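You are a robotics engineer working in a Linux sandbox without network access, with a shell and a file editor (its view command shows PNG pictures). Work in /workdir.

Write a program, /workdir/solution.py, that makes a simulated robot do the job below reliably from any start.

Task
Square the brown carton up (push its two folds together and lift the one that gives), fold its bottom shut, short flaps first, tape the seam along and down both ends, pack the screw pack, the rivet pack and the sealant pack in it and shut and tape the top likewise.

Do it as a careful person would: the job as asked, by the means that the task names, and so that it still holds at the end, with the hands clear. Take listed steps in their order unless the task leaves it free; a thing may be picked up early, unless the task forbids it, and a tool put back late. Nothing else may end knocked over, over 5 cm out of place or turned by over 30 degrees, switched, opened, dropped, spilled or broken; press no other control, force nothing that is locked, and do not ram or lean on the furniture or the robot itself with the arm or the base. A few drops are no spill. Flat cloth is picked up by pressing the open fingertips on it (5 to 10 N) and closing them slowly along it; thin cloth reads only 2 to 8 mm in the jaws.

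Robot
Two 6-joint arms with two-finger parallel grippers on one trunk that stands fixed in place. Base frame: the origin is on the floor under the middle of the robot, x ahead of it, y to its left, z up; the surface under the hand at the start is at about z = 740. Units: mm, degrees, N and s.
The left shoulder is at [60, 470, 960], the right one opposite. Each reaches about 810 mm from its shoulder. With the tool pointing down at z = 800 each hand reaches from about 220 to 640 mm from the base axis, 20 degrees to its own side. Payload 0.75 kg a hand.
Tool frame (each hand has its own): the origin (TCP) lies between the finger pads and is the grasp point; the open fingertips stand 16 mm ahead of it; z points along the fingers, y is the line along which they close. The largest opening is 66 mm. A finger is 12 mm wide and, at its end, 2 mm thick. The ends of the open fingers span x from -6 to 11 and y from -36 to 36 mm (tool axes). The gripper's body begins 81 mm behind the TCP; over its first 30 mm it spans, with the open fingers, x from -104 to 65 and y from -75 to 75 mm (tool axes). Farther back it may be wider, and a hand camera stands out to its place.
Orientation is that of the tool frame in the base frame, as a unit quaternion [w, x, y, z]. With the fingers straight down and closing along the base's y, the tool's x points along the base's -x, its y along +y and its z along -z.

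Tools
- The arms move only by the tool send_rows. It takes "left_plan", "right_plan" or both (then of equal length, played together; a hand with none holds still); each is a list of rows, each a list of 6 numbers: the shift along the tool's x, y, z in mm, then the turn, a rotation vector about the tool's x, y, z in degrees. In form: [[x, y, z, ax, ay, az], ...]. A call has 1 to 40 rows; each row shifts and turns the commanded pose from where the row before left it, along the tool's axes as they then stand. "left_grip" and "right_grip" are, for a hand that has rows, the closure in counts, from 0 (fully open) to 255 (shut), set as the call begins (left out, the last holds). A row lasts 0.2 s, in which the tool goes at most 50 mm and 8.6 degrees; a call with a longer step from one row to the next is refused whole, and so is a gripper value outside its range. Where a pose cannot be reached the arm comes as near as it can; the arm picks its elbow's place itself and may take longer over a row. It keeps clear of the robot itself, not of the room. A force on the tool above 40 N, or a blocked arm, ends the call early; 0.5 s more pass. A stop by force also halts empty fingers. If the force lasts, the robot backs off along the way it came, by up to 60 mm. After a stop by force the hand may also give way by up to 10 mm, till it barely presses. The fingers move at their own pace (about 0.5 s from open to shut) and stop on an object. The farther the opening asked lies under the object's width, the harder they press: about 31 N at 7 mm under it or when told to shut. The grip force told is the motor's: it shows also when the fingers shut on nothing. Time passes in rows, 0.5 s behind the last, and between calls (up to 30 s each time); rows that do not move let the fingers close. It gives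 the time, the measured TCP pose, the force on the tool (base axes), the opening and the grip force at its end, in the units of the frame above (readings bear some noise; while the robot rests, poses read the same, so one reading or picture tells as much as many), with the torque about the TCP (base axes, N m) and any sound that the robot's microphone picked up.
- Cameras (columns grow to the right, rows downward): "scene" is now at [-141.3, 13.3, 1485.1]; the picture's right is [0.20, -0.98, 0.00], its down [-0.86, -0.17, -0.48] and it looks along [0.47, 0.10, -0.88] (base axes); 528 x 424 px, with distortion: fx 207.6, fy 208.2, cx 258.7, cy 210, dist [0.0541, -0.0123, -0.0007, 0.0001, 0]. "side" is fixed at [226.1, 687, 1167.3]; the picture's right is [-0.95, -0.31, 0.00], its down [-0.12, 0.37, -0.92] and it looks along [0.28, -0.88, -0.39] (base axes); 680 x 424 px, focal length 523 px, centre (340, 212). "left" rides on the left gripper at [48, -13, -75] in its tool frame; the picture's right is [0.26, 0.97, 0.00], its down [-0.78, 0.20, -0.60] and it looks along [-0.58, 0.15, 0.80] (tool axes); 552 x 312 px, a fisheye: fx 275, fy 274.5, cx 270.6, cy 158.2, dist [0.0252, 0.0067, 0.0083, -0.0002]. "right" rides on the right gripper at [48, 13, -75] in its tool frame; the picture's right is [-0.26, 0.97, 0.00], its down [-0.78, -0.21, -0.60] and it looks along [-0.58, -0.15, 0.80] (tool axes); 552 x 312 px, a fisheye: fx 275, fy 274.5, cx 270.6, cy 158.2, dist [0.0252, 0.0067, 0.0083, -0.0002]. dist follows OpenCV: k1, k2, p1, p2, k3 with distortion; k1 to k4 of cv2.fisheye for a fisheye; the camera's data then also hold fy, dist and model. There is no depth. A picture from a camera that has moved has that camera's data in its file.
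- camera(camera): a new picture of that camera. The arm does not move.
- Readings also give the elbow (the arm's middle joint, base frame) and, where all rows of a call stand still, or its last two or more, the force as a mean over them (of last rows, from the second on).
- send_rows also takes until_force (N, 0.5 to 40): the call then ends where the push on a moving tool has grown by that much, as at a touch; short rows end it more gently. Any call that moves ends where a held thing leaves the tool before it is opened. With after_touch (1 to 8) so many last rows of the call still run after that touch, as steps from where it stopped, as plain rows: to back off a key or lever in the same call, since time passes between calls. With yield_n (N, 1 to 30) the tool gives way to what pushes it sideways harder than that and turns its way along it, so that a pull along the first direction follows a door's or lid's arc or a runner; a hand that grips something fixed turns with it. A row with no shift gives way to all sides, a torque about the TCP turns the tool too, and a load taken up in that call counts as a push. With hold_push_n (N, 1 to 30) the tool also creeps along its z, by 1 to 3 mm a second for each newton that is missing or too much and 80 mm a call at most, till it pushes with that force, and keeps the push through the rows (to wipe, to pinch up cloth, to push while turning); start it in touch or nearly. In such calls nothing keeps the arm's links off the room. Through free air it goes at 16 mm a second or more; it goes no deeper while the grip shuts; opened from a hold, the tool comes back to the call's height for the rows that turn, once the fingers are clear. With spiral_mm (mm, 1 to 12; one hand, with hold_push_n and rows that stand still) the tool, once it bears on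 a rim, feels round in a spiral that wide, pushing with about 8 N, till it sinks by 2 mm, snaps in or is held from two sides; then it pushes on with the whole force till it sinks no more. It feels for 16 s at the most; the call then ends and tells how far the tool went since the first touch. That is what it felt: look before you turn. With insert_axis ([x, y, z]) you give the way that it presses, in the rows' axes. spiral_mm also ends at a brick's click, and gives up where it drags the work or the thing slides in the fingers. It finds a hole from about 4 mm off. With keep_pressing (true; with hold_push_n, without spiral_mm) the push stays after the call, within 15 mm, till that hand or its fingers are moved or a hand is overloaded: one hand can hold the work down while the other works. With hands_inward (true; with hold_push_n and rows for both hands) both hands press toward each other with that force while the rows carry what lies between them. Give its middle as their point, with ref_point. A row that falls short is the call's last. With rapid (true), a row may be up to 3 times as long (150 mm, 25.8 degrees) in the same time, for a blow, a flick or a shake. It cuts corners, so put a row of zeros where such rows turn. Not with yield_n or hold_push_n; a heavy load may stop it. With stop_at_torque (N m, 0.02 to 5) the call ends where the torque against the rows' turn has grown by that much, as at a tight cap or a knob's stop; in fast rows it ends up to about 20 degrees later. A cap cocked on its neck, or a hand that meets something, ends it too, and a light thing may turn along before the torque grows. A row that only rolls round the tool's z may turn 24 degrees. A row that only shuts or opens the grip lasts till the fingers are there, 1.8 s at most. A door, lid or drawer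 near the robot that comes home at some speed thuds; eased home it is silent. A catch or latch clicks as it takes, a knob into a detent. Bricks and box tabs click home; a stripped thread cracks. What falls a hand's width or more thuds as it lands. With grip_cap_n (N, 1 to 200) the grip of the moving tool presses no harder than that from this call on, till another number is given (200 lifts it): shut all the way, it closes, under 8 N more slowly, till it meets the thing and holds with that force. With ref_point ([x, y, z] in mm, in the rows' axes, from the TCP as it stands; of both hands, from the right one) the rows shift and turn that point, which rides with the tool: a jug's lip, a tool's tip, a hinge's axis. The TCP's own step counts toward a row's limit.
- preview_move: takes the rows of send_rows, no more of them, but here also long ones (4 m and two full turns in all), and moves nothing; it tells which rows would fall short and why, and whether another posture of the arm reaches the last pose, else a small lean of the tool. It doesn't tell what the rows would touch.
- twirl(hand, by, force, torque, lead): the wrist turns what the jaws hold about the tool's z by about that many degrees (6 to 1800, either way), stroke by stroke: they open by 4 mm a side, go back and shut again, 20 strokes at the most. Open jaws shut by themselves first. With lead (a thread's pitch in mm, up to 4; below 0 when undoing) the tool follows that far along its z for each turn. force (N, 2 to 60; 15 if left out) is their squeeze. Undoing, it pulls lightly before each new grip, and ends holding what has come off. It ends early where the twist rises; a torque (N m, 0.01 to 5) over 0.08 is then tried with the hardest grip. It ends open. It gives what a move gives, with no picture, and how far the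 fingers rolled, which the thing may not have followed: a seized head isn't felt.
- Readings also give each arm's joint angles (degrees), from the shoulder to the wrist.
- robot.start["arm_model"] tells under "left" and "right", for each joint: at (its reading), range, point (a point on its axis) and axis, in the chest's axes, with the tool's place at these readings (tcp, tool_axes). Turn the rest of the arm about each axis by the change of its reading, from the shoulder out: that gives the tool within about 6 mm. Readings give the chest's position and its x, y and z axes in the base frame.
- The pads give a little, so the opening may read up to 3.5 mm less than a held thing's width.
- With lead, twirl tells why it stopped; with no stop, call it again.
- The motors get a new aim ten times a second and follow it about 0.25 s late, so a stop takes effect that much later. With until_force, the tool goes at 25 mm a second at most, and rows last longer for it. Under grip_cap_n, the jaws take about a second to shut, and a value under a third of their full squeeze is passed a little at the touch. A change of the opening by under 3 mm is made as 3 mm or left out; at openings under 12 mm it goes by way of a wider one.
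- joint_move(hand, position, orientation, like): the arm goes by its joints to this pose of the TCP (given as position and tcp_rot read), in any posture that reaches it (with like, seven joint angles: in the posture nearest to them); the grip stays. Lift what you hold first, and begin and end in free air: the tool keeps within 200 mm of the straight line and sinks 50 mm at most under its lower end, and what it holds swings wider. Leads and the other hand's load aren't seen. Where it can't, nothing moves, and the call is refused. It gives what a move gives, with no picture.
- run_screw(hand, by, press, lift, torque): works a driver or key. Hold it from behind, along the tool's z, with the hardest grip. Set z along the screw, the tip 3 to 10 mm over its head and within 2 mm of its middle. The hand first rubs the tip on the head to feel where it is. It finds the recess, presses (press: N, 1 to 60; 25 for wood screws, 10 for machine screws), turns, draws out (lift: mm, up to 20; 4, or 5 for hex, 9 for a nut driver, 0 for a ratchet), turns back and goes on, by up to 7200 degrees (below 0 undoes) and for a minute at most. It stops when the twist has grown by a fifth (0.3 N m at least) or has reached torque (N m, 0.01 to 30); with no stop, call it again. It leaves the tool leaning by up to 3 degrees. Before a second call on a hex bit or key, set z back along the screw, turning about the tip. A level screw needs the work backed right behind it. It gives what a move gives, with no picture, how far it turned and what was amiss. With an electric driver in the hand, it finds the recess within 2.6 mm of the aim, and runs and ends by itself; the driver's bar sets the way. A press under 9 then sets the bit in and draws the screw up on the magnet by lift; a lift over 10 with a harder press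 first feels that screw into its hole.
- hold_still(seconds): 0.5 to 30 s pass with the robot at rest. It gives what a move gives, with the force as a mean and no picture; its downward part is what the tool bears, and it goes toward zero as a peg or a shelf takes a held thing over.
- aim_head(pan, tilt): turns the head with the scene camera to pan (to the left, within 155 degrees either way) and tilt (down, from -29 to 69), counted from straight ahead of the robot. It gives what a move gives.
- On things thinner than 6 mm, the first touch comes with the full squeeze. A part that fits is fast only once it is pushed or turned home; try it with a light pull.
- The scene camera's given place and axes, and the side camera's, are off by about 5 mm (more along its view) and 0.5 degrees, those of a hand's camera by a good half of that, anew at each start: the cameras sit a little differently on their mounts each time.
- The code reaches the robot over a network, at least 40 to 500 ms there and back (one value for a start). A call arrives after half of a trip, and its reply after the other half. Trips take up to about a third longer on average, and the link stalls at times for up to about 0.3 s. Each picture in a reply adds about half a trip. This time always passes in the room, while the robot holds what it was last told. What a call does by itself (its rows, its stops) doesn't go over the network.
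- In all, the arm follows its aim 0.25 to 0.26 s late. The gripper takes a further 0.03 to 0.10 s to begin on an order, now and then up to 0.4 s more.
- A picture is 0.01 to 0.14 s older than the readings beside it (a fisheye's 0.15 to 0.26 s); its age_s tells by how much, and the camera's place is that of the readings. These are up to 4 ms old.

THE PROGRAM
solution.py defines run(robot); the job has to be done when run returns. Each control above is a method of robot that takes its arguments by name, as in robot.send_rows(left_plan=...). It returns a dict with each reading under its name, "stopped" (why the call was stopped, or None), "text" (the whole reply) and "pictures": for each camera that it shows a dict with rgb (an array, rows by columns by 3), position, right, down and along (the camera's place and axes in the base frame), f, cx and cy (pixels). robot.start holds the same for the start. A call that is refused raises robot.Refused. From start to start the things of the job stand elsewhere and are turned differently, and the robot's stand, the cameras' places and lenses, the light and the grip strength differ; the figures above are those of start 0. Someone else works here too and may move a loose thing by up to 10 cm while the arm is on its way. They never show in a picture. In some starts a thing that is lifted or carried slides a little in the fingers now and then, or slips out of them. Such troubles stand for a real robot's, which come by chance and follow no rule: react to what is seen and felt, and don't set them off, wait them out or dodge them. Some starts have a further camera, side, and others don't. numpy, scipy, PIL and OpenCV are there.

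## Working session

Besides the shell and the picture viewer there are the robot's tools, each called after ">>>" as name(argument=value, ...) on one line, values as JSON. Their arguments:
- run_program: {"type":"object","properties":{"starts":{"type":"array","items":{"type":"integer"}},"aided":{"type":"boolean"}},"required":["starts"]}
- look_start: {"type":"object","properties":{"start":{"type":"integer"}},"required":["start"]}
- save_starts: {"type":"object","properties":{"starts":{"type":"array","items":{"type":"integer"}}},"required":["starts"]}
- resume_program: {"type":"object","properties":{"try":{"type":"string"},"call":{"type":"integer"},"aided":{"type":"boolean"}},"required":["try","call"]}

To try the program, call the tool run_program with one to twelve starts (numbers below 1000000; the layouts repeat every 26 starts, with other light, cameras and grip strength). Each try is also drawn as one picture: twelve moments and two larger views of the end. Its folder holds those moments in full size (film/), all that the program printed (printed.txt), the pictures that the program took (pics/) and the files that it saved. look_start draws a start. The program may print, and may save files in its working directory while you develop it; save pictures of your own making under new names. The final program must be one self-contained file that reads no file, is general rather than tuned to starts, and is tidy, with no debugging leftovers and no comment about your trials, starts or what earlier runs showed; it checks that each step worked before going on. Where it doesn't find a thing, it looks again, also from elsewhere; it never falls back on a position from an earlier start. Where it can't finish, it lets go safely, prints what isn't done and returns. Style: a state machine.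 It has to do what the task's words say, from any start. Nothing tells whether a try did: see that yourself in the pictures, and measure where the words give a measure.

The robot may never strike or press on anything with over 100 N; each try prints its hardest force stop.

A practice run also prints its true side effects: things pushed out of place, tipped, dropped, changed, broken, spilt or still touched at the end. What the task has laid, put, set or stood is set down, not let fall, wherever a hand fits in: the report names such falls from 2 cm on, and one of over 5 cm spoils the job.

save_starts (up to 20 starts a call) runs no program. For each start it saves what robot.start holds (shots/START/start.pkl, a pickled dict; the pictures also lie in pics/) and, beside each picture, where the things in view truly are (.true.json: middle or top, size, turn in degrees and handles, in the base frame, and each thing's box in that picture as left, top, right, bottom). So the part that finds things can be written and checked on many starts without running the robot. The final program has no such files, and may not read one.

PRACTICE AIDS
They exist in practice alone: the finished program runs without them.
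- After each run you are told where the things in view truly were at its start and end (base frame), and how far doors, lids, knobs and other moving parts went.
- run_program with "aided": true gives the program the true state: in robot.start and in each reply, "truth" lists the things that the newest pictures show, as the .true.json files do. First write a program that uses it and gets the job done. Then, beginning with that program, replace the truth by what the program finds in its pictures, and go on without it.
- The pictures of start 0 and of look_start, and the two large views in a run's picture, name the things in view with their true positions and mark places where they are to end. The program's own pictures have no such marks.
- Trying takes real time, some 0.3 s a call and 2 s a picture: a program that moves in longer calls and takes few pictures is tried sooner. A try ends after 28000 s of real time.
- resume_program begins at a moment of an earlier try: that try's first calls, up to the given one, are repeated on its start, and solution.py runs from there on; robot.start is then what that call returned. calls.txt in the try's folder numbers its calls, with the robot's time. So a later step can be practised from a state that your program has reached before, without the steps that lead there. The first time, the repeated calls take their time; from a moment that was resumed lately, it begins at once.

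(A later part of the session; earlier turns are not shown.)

```bash
cd /workdir && wc -l src/*.py && cat src/job.py | sed -n 1,420p
```

```text
  214 src/arms.py
  141 src/base.py
  181 src/calib.py
  119 src/fit.py
  132 src/flaps.py
  477 src/job.py
  190 src/senses.py
  110 src/shapes.py
   84 src/view.py
 1648 total
# ---------------------------------------------------------------- the job

FLAT_PLACE, WORK_PLACE = on_bench(432, -110, -80), on_bench(400, -158, -72)
RESTS = [vec(80, y, TABLE) for y in (-90, 0, 90)]
SLOTS = {"screw pack": (-48, 42), "rivet pack": (58, 40), "sealant pack": (0, -32)}
LEANS = (0, -7, 7, -14, 14, -21, 21, -28, 28)
UP, CREASED, SPRUNG, DOWN = (0, 0, 0, 0), (45, 45, 0, 0), (80, 80, 53, 53), (90, 90, 90, 90)
BENT = (70, 70, 22, 22), (80, 80, 53, 22), (80, 80, 22, 53)
SPREAD = dict(right=SHUT, left=OPEN)
MOST_VISITS = 10
LEVEL, WRIST_UP = vec(0, 0, 100, 0, 0, 0), vec(0, 0, 100, -90, -90, 0)


class Job(Senses):
    """The state machine: each state does one step, checks it and returns the next state."""

    def __init__(self, robot):
        super().__init__(robot)
        self.unpacked, self.seams, self.tapings = list(PACKS), 0, 0
        self.held = self.gun_home = None

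    def run(self):
        state, visits = self.survey, collections.Counter()
        while state and visits[state] < MOST_VISITS:
            visits[state] += 1
            try:
                state = state()
            except (Trouble, self.robot.Refused) as trouble:
                print(f"{state.__name__}: {trouble}")
                state = self.recover
        if state:
            self.give_up()

    def give_up(self):
        with contextlib.suppress(Trouble, self.robot.Refused):
            self.let_go()
        undone = ["squaring the carton up"] * (self.carton is None) + ["shutting and taping its bottom"] * (self.seams == 0)
        print("Not done:", ", ".join([*undone, *[f"packing the {name}" for name in self.unpacked], "shutting and taping its top"]))

    def let_go(self):
        """Takes the hands off the carton, puts back what they carry and parks them."""
        arms = self.arms
        name, carrier, pose, rise = self.held if self.held and arms.width[self.held[1]] > 10 else [None] * 4
        arms.move(grip={h: max(arms.opening[h], 24) for h in HANDS if h != carrier}, wait=1, **arms.goal)
        for hand in sorted(HANDS, key=lambda h: -arms.at(h).p[2]):
            if hand == carrier:
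                arms.withdraw(hand, 0, 1250 if name == GUN else 1070)
            elif not arms.parked(hand):
                arms.withdraw(hand, 80, 1070)
                self.park(hand)
        if name == GUN:
            self.return_gun()
        elif name:
            self.put(carrier, pose, rise)
        self.held = None

    def recover(self):
        """After any trouble: lets go, looks how far the job has truly come and goes on from there."""
        self.let_go()
        last = self.carton
        if last is None:
            return self.clear_bench if self.calibrated else self.survey
        if self.seams and self.unpacked:
            shapes = [(dict(lying=0, upper=UP, lower=90), self.check_contents)]
            shapes += [] if last.lower else [(dict(lying=0), self.tip_over), (dict(lying=1), self.set_upright)]
        elif last.upper[FAR] > 30:
            shapes = [(dict(upper=SPRUNG), self.shut_again), (dict(upper=DOWN), self.check_seam)]
        elif last.upper[RIGHT] > 30:
            shapes = [*[(dict(upper=upper), self.fold_long) for upper in (CREASED, *BENT)], (dict(upper=SPRUNG), self.shut_again)]
        elif self.seams:
            shapes = [(dict(upper=UP), self.fold_top), (dict(upper=CREASED), self.fold_top)]
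        else:
            shapes = [(dict(lying=0, corner=corner), self.overfold) for corner in (45, 70, 95, 120)]
            if last.lying:
                shapes += [(dict(corner=8), self.shift_flat), *[(dict(corner=corner), self.stand) for corner in (32, 56, 80)]]
        return self.recognise(shapes, 160, range(-24, 25, 8))

    def survey(self):
        self.robot.aim_head(**GAZE)
        self.park(*HANDS)
        self.arms.move(grip={h: OPEN for h in HANDS})
        self.calibrate()
        return self.clear_bench

    def easiest(self, options, others, rise):
        """Of (cost, hand, pose, ...) the cheapest that can be reached from above and keeps the hand clear of other things."""
        for _, hand, pose, *rest in sorted(options, key=lambda option: option[0]):
            body = pose @ hand_points(OPEN)
            joints = [self.arms.solve(hand, tool, PARK, margin=5) for tool in (pose, pose + rise * Z, before_taking(pose))]
            clear = body[:, 2].min() > (TABLE if pose.p[2] > TABLE else BENCH) + 3 and clearance(body, others) > 6
            if clear and all(q is not None and q[2] > 26 and q[4] > 15 for q in joints):
                return hand, pose, *rest
        raise Trouble("no hand can get at it")

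    def others(self, name):
        return [pack_block(other, self.things[other]) for other in self.unpacked if other != name]

    def take(self, name, hand, grasp, rise):
        """Picks a thing up, the tool posed as `grasp` in its frame."""
        arms, pose = self.arms, self.things[name] @ grasp
        opening, squeeze = (44, HARDEST) if name == GUN else (OPEN, GENTLY)
        arms.go(42, grip={hand: OPEN}, **{hand: arms.posture(hand, pose + rise * Z)})
        arms.settle(hand)
        arms.go(20, **{hand: before_taking(pose)})
        self.things[name] = self.see_closely(name, hand)
        pose = self.things[name] @ grasp
        arms.go(15, grip={hand: opening}, **{hand: pose + 45 * Z})
        self.see_closely(name, hand)
        arms.steer(hand, pose + 32 * Z)
        arms.steer(hand, pose + Z, times=2)
        check(arms.miss(hand) < 10, f"the fingers have not got round the {name}")
        arms.go(grip={hand: SHUT}, squeeze=squeeze, wait=6)
        self.held = name, hand, pose, rise
        arms.go(20, **{hand: pose + rise * Z})
        check(arms.width[hand] > 10, f"the {name} has not come along")

    def put(self, hand, pose, rise):
        arms = self.arms
        arms.go(30, **{hand: arms.posture(hand, pose + rise * Z)})
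        arms.go(15, **{hand: pose + 15 * Z})
        check(arms.miss(hand) < 14, "something is in the way")
        arms.steer(hand, pose + 2 * Z)
        arms.go(grip={hand: min(arms.width[hand] + 14, OPEN)}, wait=1)
        self.held = None
        arms.go(20, **{hand: pose + rise * Z})
        arms.go(42, **{hand: PARK})

    def clear_bench(self):
        """Sets the packs aside on the robot's own table, one at a time."""
        self.see(*self.unpacked)
        waiting = [name for name in self.unpacked if self.things[name].p[2] < TABLE]
        if not waiting:
            return self.shift_flat
        name = min(waiting, key=lambda name: self.things[name].p[0])
        pack, others = self.things[name], self.others(name)
        hand, pose, pitch, roll = self.easiest([(abs(pitch) + 4 * abs(lean) + 5 * (pose := on_pack(pack, pitch, lean, roll)).R[0, 0], hand, pose, pitch, roll)
                                                for hand, pitch, lean, roll in itertools.product(HANDS, range(-54, 55, 9), LEANS, (0, 180))], others, 150)
        free = [Pose(p, turn(Z, yaw)) for p in RESTS for yaw in (0, 180, -25, 25, 155, 205) if clearance(p[None] + 20 * Z, others) > 45]
        _, down = self.easiest([(np.linalg.norm(rotvec(pose.R.T @ (down := on_pack(rest, pitch, 0, roll)).R)) / 20 - 50 * abs(rest.R[0, 0]) + rest.p[1] / 10, hand, down)
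                                for rest in free], others, 70)
        self.take(name, hand, pack.inv() @ pose, 150)
        self.put(hand, down, 70)
        return self.clear_bench

    def shift_flat(self):
        """Slides the flat carton to where both hands reach its folds: pressed in the middle it shifts, near its end it turns."""
        arms, flat, self.carton = self.arms, self.see_flat(), None
        shift, twist = FLAT_PLACE @ (100, 0, 0) - flat @ (100, 0, 0), wrap(yaw_of(FLAT_PLACE) - yaw_of(flat))
        log(shift, twist)
        if np.linalg.norm(shift) < 18 and abs(twist) < 5:
            return self.square
        if np.linalg.norm(shift) > (18 if abs(twist) < 5 else 50):
            way = [flat @ (75, 0, 6) + share * (shift + 10 * unit(shift)) for share in np.linspace(0, 1, 5)]
        else:
            way = [flat.about(flat @ (100, 0, 0), Z, share * (twist + 4 * np.sign(twist))) @ (240, 0, 6) for share in np.linspace(0, 1, 5)]
        arms.go(42, grip=dict(right=SHUT), right=arms.posture("right", on_flat(way[0] + 60 * Z)))
        arms.go(10, right=[on_flat(way[0]), on_flat(way[0], -7 * Z), *[on_flat(b, 3 * unit(b - a) - 7 * Z) for a, b in zip(way, way[1:])],
                           on_flat(way[-1], -7 * Z), on_flat(way[-1] + 20 * Z)])
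        arms.go(42, right=[on_flat(way[-1] + 80 * Z), PARK])
        return self.shift_flat

    def square(self):
        """Pushes the flat carton's folds together and lifts the right one, past the right angle so that it stays open."""
        arms, flat = self.arms, self.flat

        def beside(gap, height):
            return dict(left=on_left_fold(flat, gap, height), right=on_right_fold(flat, 3, 11, gap=gap) + height * Z)

        def lift(step, *stages):
            """Each stage gives the carton's corner, both hands' tilts and the push. Tells how far apart the folds then are."""
            arms.go(step, step / 2, left=[on_left_fold(flat, 0, touched, tilt, push * X - 6 * Z) for _, tilt, _, push in stages],
                    right=[on_right_fold(flat, corner, tilt, push) for corner, _, tilt, push in stages])
            peek(self, 'side')
            return np.linalg.norm(arms.at("left") @ FINGERTIP - arms.at("right") @ vec(-5, 0, 7))

        arms.go(grip=dict(left=4.5, right=45), **{h: arms.posture(h, pose) for h, pose in beside(16, 70).items()})
        arms.settle(*HANDS)
        arms.go(15, **beside(12, 8))
        arms.go(4, left=on_left_fold(flat, 12, force=-4 * Z), right=beside(12, 0)["right"])
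        touched = np.clip((arms.at("left").p - arms.aim("left").p)[2] - 1, 0, 8)
        span = lift(4, (3, 36, 11, 0), (3, 36, 11, 8), (12, 36, 11, 8), *[(12, 30 + 2 * k, 12 + 4 * (-1) ** k, 18) for k in range(7)])
        shrunk = span - lift(5, (16, 40, 20, 17), (24, 40, 25, 12), (36, 40, 28, 7))
        log(span, shrunk)
        if not 1 < shrunk < 25:
            lift(8, (20, 36, 22, 6), (3, 36, 11, 4), (3, 36, 11, 0))
            raise Trouble("the carton has not opened")
        arc = ((36, 40, 28), (48, 43, 25), (60, 46, 10), (72, 48, -3), (85, 49, -10), (97, 49, -15))
        lift(8, *[(*stage, 3) for stage in arc[1:]], *[(*stage, 1) for stage in arc[-2::-1]], (30, 40, 25, 0))
        arms.go(25, left=[on_left_fold(flat, 10, 30, 40), on_left_fold(flat, 20, 120)], right=[on_right_fold(flat, 30, 25, gap=15) + up * Z for up in (10, 120)])
        arms.go(42, left=PARK, right=PARK)
        self.carton = Carton(flat @ Pose((85 * cosd(34), 0, 0)), lying=1, corner=34)
        self.see_carton((-12, -6, 0, 6, 12))
        return self.stand

    def pinch(self, hand):
        self.arms.go(grip={hand: SHUT}, wait=3)
        check(0.7 < self.arms.width[hand] < 8, f"the {hand} hand has missed its flap")

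    def stand(self):
        """Takes the lying carton by the upper one of its bottom flaps and stands it up, bottom uppermost."""
        arms, lying = self.arms, self.carton
        pinch = pinching(lying, -10, 0)
        scoop = [pinch.about(pinch.p, lying.place.R[:, 0], -pitch) + lying.place.R @ (0, depth, up) for pitch, depth, up in
                 ((45, -62, 110), (45, -62, 8), (32, -25, -2), (16, 0, -2))]
        arms.go(42, grip=dict(right=50), right=arms.posture("right", scoop[0], vec(70, 0, 140, -100, 60, 50)))
        arms.go(12, right=scoop[1])
        arms.go(12, right=scoop[2:])
        self.pinch("right")
        corner = lying.corner + 16
        self.carton = Carton(WORK_PLACE @ Pose(20 * X), corner=corner)
        end = pinching(self.carton, -10, 0)
        way = {r: scoop[-1].toward(end, (r - 16) / 74) for r in (18, 30, 45, 68, 90)}
        arms.go(15, 5, right=[pose + (BENCH + 221 * sind(r) + 170 * sind(corner + 4) * cosd(r) + 15 - pose.p[2]) * Z for r, pose in way.items()])
        arms.go(5, right=end)
        arms.go(grip=dict(right=40), wait=2)
        arms.go(30, right=[end.back(95), PARK])
        self.see_carton((-16, -8, 0, 8, 16))
        return self.overfold

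    def overfold(self):
        """Shifts the far wall past the right angle while the left hand stops the rest, so that the carton stays square."""
        arms, carton = self.arms, self.carton
        pinch = pinching(carton)
        above = pinch.back(110).about(pinch.back(95).p, carton.place.R[:, 0], 15)
        arms.go(42, grip=dict(left=SHUT, right=50), left=arms.posture("left", on_left_wall(carton, 70) + 60 * Z, WRIST_UP), right=arms.posture("right", above))
        arms.settle(*HANDS)
        arms.go(15, left=on_left_wall(carton, 15), right=pinch)
        self.pinch("right")
        corners = (*np.linspace(carton.corner, 136, 6), 120, 100, 80) if carton.corner < 78 else (80,)
        shapes = [Carton(WORK_PLACE + 2 * Z, corner=corner) for corner in corners]
        arms.go(8, left=[on_left_wall(shape) for shape in shapes], right=[pinching(shape) for shape in shapes])
        arms.go(20, left=on_left_wall(shapes[-1], 90) + 60 * Z, right=(pinching(shapes[-1]) + -2 * Z).pushing(-5 * Z))
        self.see_carton((-8, 0, 8), place=WORK_PLACE, corner=80)
        return self.fold_left

    def crease(self, *hands):
        """Bends short flaps all the way in, so that they no longer stand up.

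        One hand alone pushes close to the wall that the other holds, so as not to push the walls askew."""
        arms, angles = self.arms, (0, 15, 30, 45, 60, 80, 104)
        holder, = set(HANDS) - set(hands) or [None]
        top = self.carton.top() @ Pose(OWN_SIDE.get(holder, 0) * 85 * (self.carton.across() - Y))
        aside = lambda angle: np.interp(angle, (35, 75), (26 * OWN_SIDE.get(holder, 0), 0))
        hold = {holder: [arms.aim(holder).pushing(top.R @ (-4 * OWN_SIDE[holder] * cosd(a) * (a > 0), 0, -5)) for a in angles]} if holder else {}
        arms.go(grip={h: 52 for h in hands}, **{h: arms.posture(h, on_short_flap(top, h, 0, aside(0), gap=60) + 50 * Z) for h in hands})
        arms.settle(*hands)
        arms.go(12, **{h: [on_short_flap(top, h, 0, aside(0), gap=gap) for gap in (50, 4)] for h in hands})
        arms.go(7, **{h: [on_short_flap(top, h, a, aside(a), force=4.5 * (a > 0)) for a in angles] for h in hands}, **hold); peek(self, 'side')
        arms.go(15, **{h: [on_short_flap(top, h, a, aside(90), gap=gap) for a, gap in ((75, 4), (50, 4), (0, 30))] for h in hands})
        self.see_carton((-5, 0, 5), place=on_bench(*top.p[:2], yaw_of(top)), corner=90, upper=(45, 45 * ("right" in hands), 0, 0))

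    def fold_left(self):
        self.crease("left")
        return self.fold_right

    def fold_right(self):
        arms, pinch, hold = self.arms, self.arms.aim("right"), on_near_flap(self.carton.top())
        arms.go(15, grip=dict(left=56), left=[hold.back(70), hold]); peek(self, 'side')
        self.pinch("left")
        arms.go(grip=dict(right=30), wait=2, right=pinch)
        arms.go(20, right=pinch.back(95))
        self.crease("right")
        arms.go(grip=dict(left=30), wait=2, left=hold)
        arms.go(20, left=hold.back(70))
        return self.fold_long

    def fold_top(self):
        self.centred()
        self.crease(*HANDS)
        return self.fold_long

    def centred(self):
        """The standing carton; if it has strayed from the work place, both hands first move it back by its end walls."""
        arms, carton = self.arms, self.see_carton()
        off = WORK_PLACE.inv() @ carton.place
        if np.linalg.norm(off.p) < 25 and abs(yaw_of(off)) < 5:
            return carton

        def hold(top, *stages):
            return {h: [by_end_wall(top, h, *stage) for stage in stages] for h in HANDS}

        begin, end = carton.top(), carton.but(place=WORK_PLACE).top()
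        arms.go(grip={h: OPEN for h in HANDS}, **{h: arms.posture(h, by_end_wall(begin, h, 50, 40)) for h in HANDS})
        arms.go(6, **hold(begin, (10, 0), (0, 0), (0, 0, 9), (0, 6, 9)))
        arms.go(6, 2, **hold(end, (0, 6, 9), (0, 0, 9), (0, 0), (15, 0)))
        arms.go(20, **hold(end, (50, 80)))
        self.park(*HANDS)
        return self.see_carton(place=WORK_PLACE)

    def push_long(self, hand, **other_hand):
        arms, top = self.arms, self.carton.top()
        before = on_long_flap(top, hand, 0, SPREAD[hand])
        arms.go(20, grip={hand: SPREAD[hand]}, **{hand: [before + OWN_SIDE[hand] * 60 * top.R[:, 0], before]})
        arms.go(7, **{hand: [on_long_flap(top, hand, a, SPREAD[hand], force=f) for a, f in ((25, 0), (45, 3), (65, 6), (80, 9), (90, 15))]}, **other_hand)

    def keep_shut(self):
        """The left hand stays across the seam and holds both long flaps down."""
        pose, tips = on_long_flap(self.carton.top(), "right", 90), [self.arms.at(h) @ FINGERTIP for h in HANDS]
        self.arms.go(right=[pose, pose + 100 * Z, PARK])
        tips = self.see_carton(upper=DOWN, corner=90).top().inv() @ tips
        log("      tips", *map(ints, tips))
        if np.abs(tips[:, 1]).max() > SIDE - 20 or tips[:, 2].max() > 28:
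            self.carton = self.carton.but(upper=CREASED)
            raise Trouble("the long flaps have not gone down")
        return self.fetch_gun

    def fold_long(self):
        """Bends the long flaps in over the short ones; then one hand after the other lets go and pushes its flap down."""
        arms, top = self.arms, self.centred().top()
        arms.go(20, grip={h: 48 for h in HANDS}, **{h: [arms.posture(h, forking(top, h, -10).back(40)), forking(top, h, -10)] for h in HANDS})
        arms.go(8, **{h: [forking(top, h, 50), forking(top, h, 75, 3), forking(top, h, 98, 5)] for h in HANDS})
        arms.go(swing=3, grip={h: 16 for h in HANDS}, **{h: [bending(top, h, a, 1, 5) for a in (12, 25, 45)] for h in HANDS})
        arms.go(swing=3, grip={h: SHUT for h in HANDS}, wait=2, **{h: [bending(top, h, a, force=4) for a in (45, 52)] for h in HANDS}); peek(self, 'side')
        make_way = [bending(top, "left", a, force=8).pushing(f * top.R[:, 1]) for a, f in ((48, 1), (40, 3), (25, 3), (20, 1), (20, 0))]
        for hand, other_hand in (("right", dict(left=make_way)), ("left", {})):
            loose = bending(top, hand, 35) + 6 * Z
            arms.go(swing=4, **{hand: loose})
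            arms.go(grip={hand: 16}, wait=1)
            arms.go(15, **{hand: [loose.back(45), loose.back(85)]})
            self.push_long(hand, **other_hand)
        return self.keep_shut

    def shut_again(self):
        """Pushes long flaps down that have been shut before."""
        top = self.centred().top()
        for hand in SPREAD:
            self.arms.go(**{hand: self.arms.posture(hand, on_long_flap(top, hand, 0) + top.R @ (OWN_SIDE[hand] * 90, 0, 20))})
            self.push_long(hand)
        return self.keep_shut

    def fetch_gun(self):
        self.see(GUN)
        self.take(GUN, "right", holding_gun(Pose()), 220)
        if self.gun_home is None or np.linalg.norm(self.things[GUN].p - self.gun_home.p) > 35:
            self.gun_home = self.things[GUN]
        return self.seat_gun

    def seat_gun(self):
        """The gun droops in the fingers: its nose is propped on the bench while the hand turns square to it."""
        def prop(step, swing, *stages):
            self.arms.go(step, swing, right=[self.arms.posture("right", propping_gun(*stage), LEVEL) for stage in stages])

        self.see_seat()
        prop(25, 6, (45, 40, 70))
        prop(10, 4, (45, 40), (45, 25), (45, 10), (48, 0), (60, 0))
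        prop(25, 6, (75, 0, 30), (90, 0, 140))
        check(abs(self.see_seat()[0]) < 14, "the tape gun sits askew in the fingers")
        return self.tape_right_end

    def roll(self, step, *stages, twist=0):
        self.arms.go(step, 4, right=[rolling(self.carton.top(), self.seat, twist, *stage) for stage in stages])

    def tape_right_end(self):
        """Rolls up the wall. The push twists the gun between the fingers, and their opening tells by how much."""
        arms, z, handle = self.arms, -43, self.arms.width["right"]
        twist = lambda: -PAD_TWIST * np.clip(arms.width["right"] - handle, 0, 7)
        self.roll(25, (AT_WALL + 60, 20, -30), (AT_WALL + 30, z, -45))
        self.roll(6, (AT_WALL, z, -45, (-3, 0)))
        for _ in range(9):
            self.roll(6, (AT_WALL, z, -45, (-6.5, 0)), twist=twist())
            below = -roller_height(self.carton.top(), arms.at("right"), self.seat, twist())
            if below < 12:
                return self.tape_seam
            z += min(below - 7, 13)
        raise Trouble("the roller does not get up the wall")

    def tape_seam(self):
        """Rolls over the edge and along the seam; once the tape holds the flaps, the left hand moves aside and holds the carton."""
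        arms, top, r = self.arms, self.carton.top(), ROLLER_RADIUS
        self.roll(6, (AT_WALL + 2, -10, -42), (AT_WALL + 4, 10, -32), (AT_WALL - 8, r + 14, -15), (108, r + 10, -5), (108, r, 0), (108, r, 0, (0, -6)))
        self.roll(6, (20, r, 5, (-2, -6)), (20, r, 5, (0, -9)))
        straddle = arms.aim("left"); peek(self, 'side')
        arms.go(grip=dict(left=30), left=[straddle, straddle + 40 * Z, arms.posture("left", on_far_corner(top, 28))])
        arms.go(6, left=[on_far_corner(top), on_far_corner(top, force=27)])
        self.roll(12, (-112, r, 20, (0, -6)))
        check("rip" in arms.heard, "no tape has come off the roll")
        self.seat[1] += (arms.at("right").p - arms.aim("right").p)[2]       # by so much the gun has slid along its handle
        return self.tape_left_end

    def tape_left_end(self):
        """The hand twists the roller against the wall until tape is heard to come off the roll, and then rolls it down."""
        arms, top = self.arms, self.carton.top()
        self.roll(6, (-116, ROLLER_RADIUS, 25), (-AT_WALL, 15, 45), (-AT_WALL - 8, 2, 62), (-AT_WALL - 10, -14, 70), (-AT_WALL, -14, 70))
        rolled, twist = 0, 0
        while rolled < 40 and twist < 22 and not (rolled and "snap" in arms.heard):
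            arms.steer("right", rolling(top, self.seat, twist, 2 - AT_WALL, -14 - rolled, 70, (3, 0)))
            if not rolled and 'rip' in arms.heard: peek(self, 'side')
            twist += 0 if rolled and "rip" in arms.heard else 2
            rolled += 9 if rolled or "rip" in arms.heard else 0
        self.roll(6, (-AT_WALL - 14, -5 - rolled, 62))
        arms.go(left=[on_far_corner(top), *[on_far_corner(top, up) + top.R @ (x, y, 0) for x, y, up in ((0, 0, 18), (-105, 52, 18), (-305, 52, 53))], PARK])
        self.roll(15, (-185, -35, 30), (-205, -30, 15))
        self.roll(25, (-190, 60, 10), (120, 80, 0))
        return self.return_gun

    def return_gun(self):
        arms = self.arms
        arms.go(25, 6, right=arms.posture("right", propping_gun(90, 0, 200), LEVEL))
        pose = holding_gun(self.gun_home, *np.clip(self.see_seat(), -20, 20))
        arms.go(25, 6, right=arms.posture("right", pose + 240 * Z))
        arms.go(10, right=pose + 2 * Z)
        arms.go(grip=dict(right=44), wait=2)
        self.held = None
        arms.go(right=[pose + 120 * Z, PARK])
        return self.check_seam

    def check_seam(self):
        """The tape has to hold the flaps down, and to reach down both ends."""
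        held_down = self.recognise([(dict(upper=DOWN), True), (dict(upper=SPRUNG), False)], 60, (-6, 0, 6))
        self.tapings += 1
        if not all(map(self.see_tape, HANDS)):
            if self.tapings < 3 or not held_down:
                return self.shut_again
            print(f"Not done: tape is not seen down both ends of the {'top' if self.seams else 'bottom'} seam")
        self.see_carton(upper=DOWN, corner=90)
        self.seams, self.tapings = self.seams + 1, 0
        return self.tip_over if self.unpacked else None

    def roll_over(self, y, z, roll, then):
        """Takes the carton by its end walls at y, z and gives it a quarter turn toward the robot, after which it is as `then`."""
```

```bash
cd /workdir && sed -n 420,477p src/job.py && cat src/flaps.py
```

```text
        """Takes the carton by its end walls at y, z and gives it a quarter turn toward the robot, after which it is as `then`."""
        arms, carton = self.arms, self.carton
        corners = carton.place.inv() @ np.concatenate([panel.corners() for panel in carton.panels()]) - (0, y, z)
        height = lambda angle: -(corners @ turn(X, angle)[2]).min()
        begin, end = carton.place @ Pose((0, y, 0)), WORK_PLACE @ Pose((0, -40, 0))

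        def hold(step, *stages):
            arms.go(step, 4, **{h: [on_end_wall(begin.toward(end, angle / 90), h, 0, height(angle) + up, roll + angle, gap, force)
                                    for angle, up, gap, force in stages] for h in HANDS})

        arms.go(grip={h: OPEN for h in HANDS}, **{h: arms.posture(h, on_end_wall(begin, h, 0, z + 40, roll, 70), WRIST_UP) for h in HANDS})
        arms.settle(*HANDS)
        hold(20, (0, 0, 40, 0), (0, 0, 10, 0))
        hold(3, (0, 0, 0, 0), (0, 0, 0, 14))
        hold(10, *[(angle, 14, 0, 14) for angle in range(0, 91, 15)], (90, 0, 0, 14))
        hold(12, (90, 0, 0, 0), (90, 5, 35, 0), (90, 40, 70, 0))
        self.carton = then
        self.see_carton(place=end @ Pose((0, z + BENCH - carton.pose().p[2], 0)))

    def tip_over(self):
        self.roll_over(45, 146, -45, self.carton.but(lying=1))
        return self.set_upright

    def set_upright(self):
        self.roll_over(22, 129, -90, self.carton.but(lying=0, upper=UP, lower=90))
        self.park(*HANDS)
        return self.pack

    def pack(self):
        """Puts the next pack in. The hand nearly fills the carton, so it leans, and sets the pack down on one edge."""
        name = self.unpacked[0]
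        self.see(*self.unpacked)
        pack, place = self.things[name], self.centred().place
        body, slot = hand_points(2 * PACKS[name][1] + 12), Pose((*SLOTS[name], 2 * BOARD))

        def inside(pitch, lean, roll):
            return on_pack(slot, pitch, 0, roll).about(slot @ (0, -np.sign(lean) * PACKS[name][1], 0), X, lean)

        def room(way):
            points = inside(*way) @ body
            gaps = (END - 12, SIDE) - np.abs(points[points[:, 2] < 2 * RIM + FLAP + 25, :2]).max(0)
            return gaps.min() + gaps.sum() / 10

        ways = [way for way in itertools.product(range(-36, 37, 4), range(-20, 21, 4), (0, 180))
                if all(self.arms.solve("right", place @ inside(*way) + up * Z, PARK, margin=12) is not None for up in (0, 215))]
        pitch, lean, roll = way = max(ways, key=room)
        log(name, way, room(way))
        _, pose = self.easiest([(abs(lean) + (pose := on_pack(pack @ Pose(R=turn(Z, end)), pitch, lean, roll)).R[1, 0], "right", pose)
                                for lean in LEANS for end in (0, 180)], self.others(name), 70)
        self.take(name, "right", pack.inv() @ pose, 70)
        self.arms.go(30, right=Pose((150, -200, TABLE + 200), pose.R))
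        self.put("right", self.see_carton().place @ inside(*way), 215)
        return self.check_contents

    def check_contents(self):
        inside = self.see_contents()
        self.unpacked = [name for name in PACKS if name not in inside]
        return self.pack if self.unpacked else self.fold_top
# ---------------------------------------------------------------- tool poses
# Frames of the carton have x along the seam to the right, y away from the robot and z up; `top` lies amid its upper opening.
# The left hand works the left short flap and the near long one, the right hand the other two.

OWN_SIDE = {"left": -1, "right": 1}
ROLLER, ROLLER_RADIUS = vec(141.5, -51, 0), 12.5      # these points are in the tape gun's frame
AT_WALL = END + BOARD / 2 + ROLLER_RADIUS
GUN_HANDLE, GUN_BALANCE, GUN_WEIGHT = vec(-43, -17.9, -2), vec(20, 0, 0), 4.5
PAD_TWIST = 3.5                                       # degrees of the gun's twist that prise the fingers apart by 1 mm


def slanted(hand, tilt, camera_side=-X):
    """A tool that points down and leans out over its own end of the carton."""
    return axes((-OWN_SIDE[hand] * sind(tilt), 0, -cosd(tilt)), x=camera_side)


def touching(frame, point, R, force=(0, 0, 0)):
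    """Tool pose with the fingertips exerting a force at a point, all given in a frame."""
    return (frame @ tip_at(point, R)).pushing(frame.R @ force, frame @ point)


def on_pack(pack, pitch=0, lean=0, roll=0):
    """The jaws close across a pack; the tool is pitched along it, and leans across it where that is the only way to reach."""
    R = turn(X, lean) @ turn(Y, pitch) @ turn(Z, roll) @ axes(-Z, x=X)
    return pack @ Pose(max(22, 17 + abs(lean) / 3) * Z - R @ (3, 0, 9), R)


def before_taking(pose):
    """From here the hand's camera sees what the tool is to take."""
    return pose + 70 * Z + 35 * unit(pose.R[:, 0] * (1, 1, 0))


def on_flat(point, force=(0, 0, 0)):
    """The right hand's fingertips on a point of the flat carton, the tool leaning toward its shoulder."""
    out = (point - SHOULDER["right"]) * (1, 1, 0)
    tilt = np.interp(np.linalg.norm(out), (480, 720), (5, 45))
    return touching(Pose(), point, axes(sind(tilt) * unit(out) - cosd(tilt) * Z, x=-out), force)


def on_left_fold(flat, gap=0.0, height=0.0, tilt=36, force=(0, 0, 0)):
    """One of the left hand's fingertips rests on the bench; the other, a board's thickness above, meets the fold at its crease."""
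    return touching(flat, vec(-END - 2 - gap, 0, 2.7 + height), slanted("left", tilt, -Y), force)


def on_right_fold(flat, corner, tilt, force=0.0, gap=0.0):
    """The sides of the right hand's fingers bear on the fold that rises, pushing along the carton's diagonal."""
    fold, R = vec(END, 0, 4) + (np.interp(corner, (20, 80), (168, 175)) + gap) * vec(cosd(corner), 0, sind(corner)), slanted("right", tilt, X)
    contact = vec(np.interp(corner, (20, 60), (-5, -7)), 0, np.interp(corner, (20, 60), (9, 0)))
    return (flat @ Pose(fold - R @ contact, R)).pushing(-force * flat.R @ vec(cosd(corner / 2), 0, sind(corner / 2)))


def pinching(carton, x=25, tilt=20):
    """The right hand holds the far flap from above."""
    return carton.pose() @ Pose(85 * carton.across() + (x, BOARD / 2, RIM + 36), slanted("right", tilt, X))


def on_left_wall(carton, gap=0.0):
    wall = carton.top() @ Pose(-120 * X, turn(Z, carton.corner - 90))
    return touching(wall, vec(-BOARD - 2 - gap, -40, -20), turn(Z, 45 - carton.corner / 2) @ slanted("left", 80))


def on_short_flap(top, hand, angle, y=0.0, tilt=None, gap=4.0, force=0.0):
    s = OWN_SIDE[hand]
    along, inward = vec(-s * sind(angle), 0, cosd(angle)), vec(-s * cosd(angle), 0, -sind(angle))
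    point = vec(s * END, y, 0) + np.interp(angle, (45, 90), (73, 56)) * along - gap * inward
    return touching(top, point, slanted(hand, tilt or 48 - angle / 6), force * inward)


def on_long_flap(top, hand, angle, spread=0.0, gap=6.0, force=0.0):
    """With the fingers spread, only the outer one bears on the flap."""
    s = OWN_SIDE[hand]
    along, inward = vec(0, -s * sind(angle), cosd(angle)), vec(0, -s * cosd(angle), -sind(angle))
    point = vec(s * 50 - 30, s * (SIDE - spread / 2), BOARD) + np.interp(angle, (20, 80), (66, 54)) * along - gap * inward
    return touching(top, point, slanted(hand, 35), force * inward)


def forking(top, hand, angle, force=0.0):
    """The jaws lie on both faces of the long flap, and the inner finger bears on the short flap."""
    s = OWN_SIDE[hand]
    point = vec(s * (END - 45 * sind(angle)), s * SIDE, 7 + 45 * cosd(angle) - 10 * (angle < 0))
    return touching(top, point, slanted(hand, 50), -force * Z)


def bending(top, hand, angle, loose=0.0, force=0.0):
    """The fork turned in about the long flap's crease; a loose one reaches deeper and keeps its inner finger at the wall."""
    s = OWN_SIDE[hand]
    fork = forking(top, hand, 90 + 8 * loose * ramp(angle, 45, 25)) + s * 4 * loose * top.R[:, 1]
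    return fork.about(top @ (0, s * SIDE, BOARD), top.R[:, 0], s * angle).pushing(-force * Z)


def on_near_flap(top):
    return touching(top, vec(-91, -SIDE, 60), slanted("left", 50))


def on_far_corner(top, height=0.0, force=0.0):
    """The left hand lies low behind the seam and holds the shut carton down."""
    return touching(top, vec(-95, 58, 12.4 + height), turn(Z, -34) @ slanted("left", 70), -force * Z)


def on_end_wall(place, hand, y, z, roll, gap=0.0, force=0.0):
    s = OWN_SIDE[hand]
    R = turn(Z, -max(s, 0) * (2 + gap / 4)) @ turn(Y, -5 * s) @ turn(X, roll) @ axes(-s * X, x=-Z)
    return touching(place, vec(s * (END + 3 + gap), y, z), R, -s * force * X)


def by_end_wall(top, hand, gap, height, force=0.0):
    s = OWN_SIDE[hand]
    return touching(top, vec(s * (END + 5 + gap), 0, height - 35), slanted(hand, 55), -s * force * X)


def holding_gun(gun, droop=0.0, along=0.0, across=0.0):
    return gun @ Pose(GUN_HANDLE - (along, 0, across), axes((sind(droop), 0, -cosd(droop)), x=X)).back(9)


def propping_gun(angle, droop=0.0, height=0.0):
    """The gun points down toward the right shoulder at an angle, with its nose at a height over the bench."""
    handle = SHOULDER["right"] * (1, 1, 0) + turn(Z, -5) @ (500, 0, BENCH + 197 * sind(angle) + 25 * cosd(angle) + height)
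    gun = Pose(handle, turn(Z, 175) @ turn(Y, angle)) @ Pose(-GUN_HANDLE)
    return holding_gun(gun, droop)


def rolling(top, seat, twist, x, z, lean, push=(0, 0)):
    """The gun's roller lies across the seam at x, z over the shut flaps and pushes along x and z; its handle leans to the left."""
    R, roller = top.R @ axes(-Y, x=(sind(lean), 0, -cosd(lean))), top @ (x, 0, z + 1.5 * BOARD)
    gun = Pose(roller - R @ ROLLER, R)
    tool = holding_gun(gun, *seat).about(gun @ GUN_HANDLE, R[:, 2], twist)
    return tool.pushing(GUN_WEIGHT * Z, gun @ GUN_BALANCE).pushing(top.R @ (push[0], 0, push[1]), roller)


def roller_height(top, tool, seat, twist):
    gun = tool @ holding_gun(Pose(), *seat).inv()
    return (gun.about(gun @ GUN_HANDLE, gun.R[:, 2], -twist) @ ROLLER - top.p)[2] - 1.5 * BOARD
```

```bash
cd /workdir && cat src/base.py src/arms.py
```

```text
import collections
import contextlib
import functools
import itertools
import re

import numpy as np
import cv2
from scipy.optimize import least_squares, minimize
from scipy.spatial.transform import Rotation

X, Y, Z = np.eye(3)
HANDS = ("left", "right")


def vec(*a):
    return np.array(a, float)


def unit(v):
    v = np.asarray(v, float)
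    return v / np.linalg.norm(v)


def turn(axis, degrees):
    x, y, z = unit(axis)
    K = np.array([[0, -z, y], [z, 0, -x], [-y, x, 0]])
    return np.eye(3) + sind(degrees) * K + (1 - cosd(degrees)) * (K @ K)


def rotvec(R):
    return np.degrees(Rotation.from_matrix(R).as_rotvec())


def from_rotvec(w):
    return Rotation.from_rotvec(np.radians(w)).as_matrix()


def wrap(a, period=360.0):
    return (a + period / 2) % period - period / 2


def sind(a):
    return np.sin(np.radians(a))


def cosd(a):
    return np.cos(np.radians(a))


def heading(v):
    return np.degrees(np.arctan2(v[1], v[0]))


def axes(z, x=None, y=None):
    """Orientation with the given z axis and its x (or y) axis as near as can be to the one given."""
    z = unit(z)
    y = unit(np.cross(z, x)) if y is None else unit(np.asarray(y) - z * (z @ np.asarray(y)))
    return np.column_stack([np.cross(y, z), y, z])


class Pose:
    wrench = np.zeros(6)

    def __init__(self, p=(0, 0, 0), R=None):
        self.p = np.array(p, float)
        self.R = np.eye(3) if R is None else np.array(R, float)

    def __matmul__(self, other):
        if isinstance(other, Pose):
            return Pose(self.p + self.R @ other.p, self.R @ other.R)
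        return np.asarray(other, float) @ self.R.T + self.p

    def __add__(self, shift):
        return Pose(self.p + shift, self.R)

    def inv(self):
        return Pose(-self.R.T @ self.p, self.R.T)

    def toward(self, other, share):
        return Pose(self.p + share * (other.p - self.p), self.R @ from_rotvec(share * rotvec(self.R.T @ other.R)))

    def about(self, point, axis, degrees):
        T = turn(axis, degrees)
        return Pose(point + T @ (self.p - point), T @ self.R)

    def back(self, mm):
        return Pose(self.p - mm * self.R[:, 2], self.R)

    def pushing(self, force, point=None):
        """The same pose, with the tool exerting a further force there (at a point; by default at the TCP)."""
        pose, lever = Pose(self.p, self.R), (np.zeros(3) if point is None else point - self.p) / 1000
        pose.wrench = self.wrench + np.r_[force, np.cross(lever, force)]
        return pose


# ---------------------------------------------------------------- arm geometry

UPPER_ARM, UPPER_BEND, FOREARM, WRIST_TO_TCP = 305.9, 11.31, 300.0, 199.8
JOINT_LOW = vec(-175, -104, 2, -175, -105, -175)
JOINT_HIGH = vec(175, 70, 178, 175, 126, 175)
SHOULDER = {"left": vec(60, 470, 960), "right": vec(60, -470, 960)}
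MIRROR = {"left": vec(-1, 1, 1, -1, 1, -1), "right": np.ones(6)}


def arm_points(hand, q):
    """Elbow, wrist and tool pose for six joint angles."""
    q = q * MIRROR[hand]
    R = turn(Z, q[0]) @ turn(Y, q[1])
    elbow = SHOULDER[hand] + R @ turn(Y, UPPER_BEND) @ Z * UPPER_ARM
    R = R @ turn(Y, q[2])
    wrist = elbow + R[:, 2] * FOREARM
    R = R @ turn(Z, q[3]) @ turn(Y, q[4]) @ turn(Z, q[5])
    return elbow, wrist, Pose(wrist + R[:, 2] * WRIST_TO_TCP, R)


def joint_torques(hand, q, wrench):
    """Joint torques (N m) with which the tool exerts a force and a moment about its TCP."""
    elbow, wrist, tool = arm_points(hand, q)
    side, forearm = turn(Z, q[0] * MIRROR[hand][0]) @ Y, unit(wrist - elbow)
    lines = np.array([Z, side, side, forearm, turn(forearm, q[3] * MIRROR[hand][3]) @ side, tool.R[:, 2]])
    levers = (tool.p - np.array([SHOULDER[hand], SHOULDER[hand], elbow, wrist, wrist, wrist])) / 1000
    return MIRROR[hand] * (lines * (np.cross(levers, wrench[:3]) + wrench[3:])).sum(1)


def postures(hand, pose):
    """Both wrist postures that put the tool at a pose; none if it is out of reach."""
    w = pose.p - pose.R[:, 2] * WRIST_TO_TCP - SHOULDER[hand]
    d = np.linalg.norm(w)
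    if not 40 < d < UPPER_ARM + FOREARM:
        return []
    q1 = heading(w)
    at_shoulder = np.degrees(np.arccos((UPPER_ARM ** 2 + d * d - FOREARM ** 2) / (2 * UPPER_ARM * d)))
    at_elbow = np.degrees(np.arccos((d * d - UPPER_ARM ** 2 - FOREARM ** 2) / (2 * UPPER_ARM * FOREARM)))
    q2 = np.degrees(np.arctan2(np.hypot(w[0], w[1]), w[2])) - at_shoulder - UPPER_BEND
    q3 = at_elbow + UPPER_BEND
    M = (turn(Z, q1) @ turn(Y, q2 + q3)).T @ pose.R
    q5 = np.degrees(np.arccos(np.clip(M[2, 2], -1, 1)))
    q4, q6 = heading(M[:, 2]), heading((-M[2, 0], M[2, 1]))
    return [vec(q1, q2, q3, q4, q5, q6) * MIRROR[hand],
            vec(q1, q2, q3, wrap(q4 + 180), -q5, wrap(q6 + 180)) * MIRROR[hand]]
# ---------------------------------------------------------------- moving the arms

OPEN, SHUT = 66.0, 0.0
GENTLY, HARDEST = 18, 200                           # caps on the grip's force
PARK = vec(0, -15, 85, 0, 95, 0)
FINGERTIP = vec(3, 0, 16)
STIFFNESS = vec(1.4, 4.2, 3.5, 1.15, 2.6, 0.5)      # N m for each degree that a joint gives way
FRICTION = vec(0.25, 0.7, 0.55, 0.25, 0.3, 0.4)     # degrees by which a joint trails its command
MOST_TRIM = vec(4, 2, 2, 3, 2, 3)


class Trouble(Exception):
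    """A step cannot be done as planned."""


def check(condition, otherwise):
    if not condition:
        raise Trouble(otherwise)


def tip_at(point, R):
    """Tool pose that puts the middle between the fingertips at a point."""
    return Pose(np.asarray(point, float) - R @ FINGERTIP, R)


def sag(hand, q):
    """Degrees by which the joints give way under the part of the arm's weight that the motors do not make up for."""
    elbow, wrist, tool = arm_points(hand, q)
    return (joint_torques(hand, q, tool.pushing(3 * Z).pushing(4 * Z, wrist).wrench)
            + joint_torques(hand, q, tool.pushing(5 * Z, elbow).wrench) * (0, 1, 0, 0, 0, 0)) / STIFFNESS


def in_rows(aims, longest):
    """The aims, each a pose for every hand, with more put between those that are too far apart for one row."""
    rows = aims[:1]
    for a, b in zip(aims, aims[1:]):
        steps = [a[h].inv() @ b[h] for h in a]
        count = 1 + int(max(max(np.linalg.norm(s.p) / longest, np.linalg.norm(rotvec(s.R)) / 8.5) for s in steps))
        rows += [{h: a[h].toward(b[h], k / count) for h in a} for k in range(1, count)] + [b]
    return rows


class Arms:
    """Moves the tools to true poses: the joints' zero errors, friction and give are made up for in the commands."""

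    def __init__(self, robot):
        self.robot = robot
        self.zero, self.give, self.drift = ({h: np.zeros(6) for h in HANDS} for _ in range(3))
        self.friction, self.opening, self.trim = {h: FRICTION for h in HANDS}, {h: OPEN for h in HANDS}, {}
        self.read(robot.start)
        self.command, self.goal, self.unsettled = {}, {}, set()
        self.resume(*HANDS)

    def read(self, reply):
        self.angles = {h: np.delete(np.array(reply[h + "_joint angles"], float), 2) for h in HANDS}
        self.force = {h: np.array(reply[h + "_contact_force"], float) for h in HANDS}
        self.width = {h: reply[h + "_gripper_width"] for h in HANDS}
        self.stopped = reply.get("stopped")
        self.heard = " ".join(line for line in reply.get("text", "").splitlines() if "heard" in line)

    def joints(self, hand):
        """The true joint angles."""
        return self.angles[hand] + self.zero[hand]

    def at(self, hand):
        return arm_points(hand, self.joints(hand))[2]

    def aim(self, hand):
        return arm_points(hand, self.goal[hand])[2]

    def miss(self, hand):
        return np.linalg.norm(self.at(hand).p - self.aim(hand).p)

    def parked(self, hand):
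        return np.abs(self.goal[hand] - PARK).max() < 5

    def solve(self, hand, pose, near, margin=2.0):
        """The joint angles within their ranges that reach a pose and are nearest to `near`; None if there are none."""
        options = [wrap(q - self.zero[hand]) for q in postures(hand, pose)]
        for q in options:
            roll = near[5] + wrap(q[5] - near[5])
            q[5] = np.clip(roll, -172.5, 172.5) if abs(roll) < 190 else q[5]    # the last joint may stop a little short
        options = [q + self.zero[hand] for q in options if (q > JOINT_LOW + margin).all() and (q < JOINT_HIGH - margin).all()]
        return min(options, key=lambda q: np.abs(q - near).sum(), default=None)

    def posture(self, hand, pose, near=PARK):
        q = self.solve(hand, pose, near)
        if q is None:
            raise Trouble(f"the {hand} hand cannot get to {pose.p.round()}")
        return q

    def leg(self, now, goals, step, swing):
        """Joint angles, row by row, that take the hands to their next waypoints together.

        A pose is approached along a straight line, a set of joint angles by turning the joints evenly."""
        count = 1
        while True:
            rows, worst = {}, 0.0
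            for h, goal in goals.items():
                rows[h], q = [], now[h]
                begin = before = arm_points(h, q)[2]
                for share in np.arange(1, count + 1) / count:
                    if isinstance(goal, Pose):
                        pose = begin.toward(goal, share)
                        after = self.solve(h, pose, q)
                        if after is None or count > 60 and np.abs(after - q).max() > 60:
                            raise Trouble(f"the {h} hand cannot get to {goal.p.round()}")
                    else:
                        after = now[h] + share * (goal - now[h])
                        pose = arm_points(h, after)[2]
                    worst = max(worst, np.linalg.norm(pose.p - before.p) / step, np.abs(after - q).max() / 15,
                                np.linalg.norm(rotvec(before.R.T @ pose.R)) / swing)
                    rows[h].append(after)
                    q, before = after, pose
            if worst <= 1.02:
                return rows
            count = int(np.ceil(count * worst))

    def plan(self, paths, step, swing):
        """The poses to command, row by row, for the hands' waypoints; and the goal, give and drift at their end."""
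        now, give, drift = ({h: state[h] for h in paths} for state in (self.goal, self.give, self.drift))
        lines = {h: [] for h in paths}
        for k in range(max(map(len, paths.values()), default=0)):
            goals = {h: path[min(k, len(path) - 1)] for h, path in paths.items()}
            for h, rows in self.leg(now, goals, step, swing).items():
                wanted = joint_torques(h, rows[-1], getattr(goals[h], "wrench", Pose.wrench)) / STIFFNESS + self.trim.get(h, 0)
                for share, q in zip(np.arange(1, len(rows) + 1) / len(rows), rows):
                    now[h], drift[h] = q, np.clip(drift[h] + (q - now[h]), -1, 1)
                    q = q + give[h] + share * (wanted - give[h]) + drift[h] * self.friction[h] + sag(h, q) - self.zero[h]
                    q[2] = max(q[2], UPPER_BEND + 6)
                    lines[h].append(arm_points(h, np.clip(q, JOINT_LOW + 0.5, JOINT_HIGH - 0.5))[2])
                give[h] = wanted
        return lines, (now, give, drift)

    def move(self, step=35.0, swing=7.0, grip=None, squeeze=HARDEST, wait=0, trim=None, **paths):
        """Sends the hands along their waypoints; `grip` gives openings in mm. False if the move was cut short."""
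        self.trim = trim or {}
        lines, ends = self.plan({h: p if isinstance(p, list) else [p] for h, p in paths.items()}, step, swing)
        grips = {h + "_grip": int(round(255 * (1 - opening / OPEN))) for h, opening in (grip or {}).items()}
        grips.update(dict(grip_cap_n=squeeze) if grip else {})
        self.opening.update(grip or {})
        still = {h: self.command[h] for h in grip or {}}
        queue = [{**still, **dict(zip(lines, poses))} for poses in zip(*lines.values())]
        queue += (queue[-1:] or [still]) * max(wait, not queue)
        heard = ""
        for _ in range(20):
            queue = in_rows([{h: self.command[h] for h in queue[0]}, *queue], min(2 * step + 5, 49))
            steps = {h: [a[h].inv() @ b[h] for a, b in zip(queue, queue[1:41])] for h in queue[0]}
            reply = self.robot.send_rows(**grips, **{h + "_plan": [[*s.p.tolist(), *rotvec(s.R).tolist()] for s in steps[h]] for h in steps})
            self.read(reply)
            self.heard = heard = heard + self.heard
            if self.stopped or "out of reach" in reply["text"]:
                self.resume(*[h for h in HANDS if h in steps or h in str(self.stopped)])
                brushed = re.search(r"row (\d+) \((left|right) hand\): the held thing left", reply["text"])
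                if not brushed or self.opening[brushed[2]] == SHUT:
                    return False
                queue = queue[min(int(brushed[1]), len(queue) - 1):]
                continue
            self.command.update(queue[:41][-1])
            queue = queue[41:]
            if not queue:
                for state, end in zip((self.goal, self.give, self.drift), ends):
                    state.update(end)
                return True
        return False

    def go(self, *limits, **more):
        """A move that has to get to its end. A wrist that has caught at its straight pose is sent on from there."""
        done = self.move(*limits, **more)
        ends = {h: more[h][-1] if isinstance(more[h], list) else more[h] for h in HANDS if h in more}
        free = {h: q for h, q in ends.items() if not isinstance(q, Pose)}
        for again in range(5):
            if done and all(np.abs(self.joints(h) - q).max() < 25 for h, q in free.items()):
                return self.settle(*free) if again else None
            check(not self.stopped and len(free) == len(ends), "an arm was stopped on its way")
            self.resume(*free)
            done = self.move(*limits, **free)
        raise Trouble("a wrist does not come round")

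    def resume(self, *hands):
        """Takes up from where the hands have been left, which is somewhat below their commands."""
        for hand in hands:
            q = self.goal[hand] = self.joints(hand)
            self.command[hand], self.give[hand] = arm_points(hand, q + 0.6 * sag(hand, q) - self.zero[hand])[2], np.zeros(6)
            self.unsettled.add(hand)

    def withdraw(self, hand, back, height):
        """Eases a hand off what it touches, back along its fingers and then up to a height, as far as it can get."""
        pose, way = self.aim(hand), [self.goal[hand]]
        for goal in (pose.back(back / 2), *[pose.back(back) + up * Z for up in np.arange(0, max(height - pose.back(back).p[2], 1), 30)]):
            q = self.solve(hand, goal, way[-1])
            if q is not None and np.abs(q - way[-1]).max() < 70:
                way.append(q)
        self.move(20, **{hand: way})

    def steer(self, hand, pose, times=1):
        """Takes a hand to a pose close by; by what it has fallen short so far is added to the command."""
        for _ in range(times):
            trim = np.clip(self.trim.get(hand, 0) + self.goal[hand] - self.joints(hand), -MOST_TRIM, MOST_TRIM)
            self.go(12, 5, trim={hand: trim}, **{hand: pose})
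            if self.miss(hand) < 3:
                break

    def settle(self, *hands):
        """In free air: comes up to the present aim from both sides, to learn the friction and what a stop has left in the command."""
        aims, errors = {h: self.goal[h] for h in hands if h in self.unsettled}, []
        for side in (1, -1) if aims else ():
            self.move(step=20, swing=4, **{h: [q + side * vec(2, -3, 3, 3, 3, 3), q] for h, q in aims.items()})
            errors.append({h: self.joints(h) - q for h, q in aims.items()})
        for h, q in aims.items():
            commanded = q + self.drift[h] * self.friction[h] + sag(h, q) - self.zero[h]
            self.command[h] = arm_points(h, commanded + (errors[0][h] + errors[1][h]) / 2)[2]
            self.friction[h] = np.clip(self.friction[h] + 0.35 * self.drift[h] * (errors[0][h] - errors[1][h]), 0, 2 * FRICTION)
            self.unsettled.discard(h)
```

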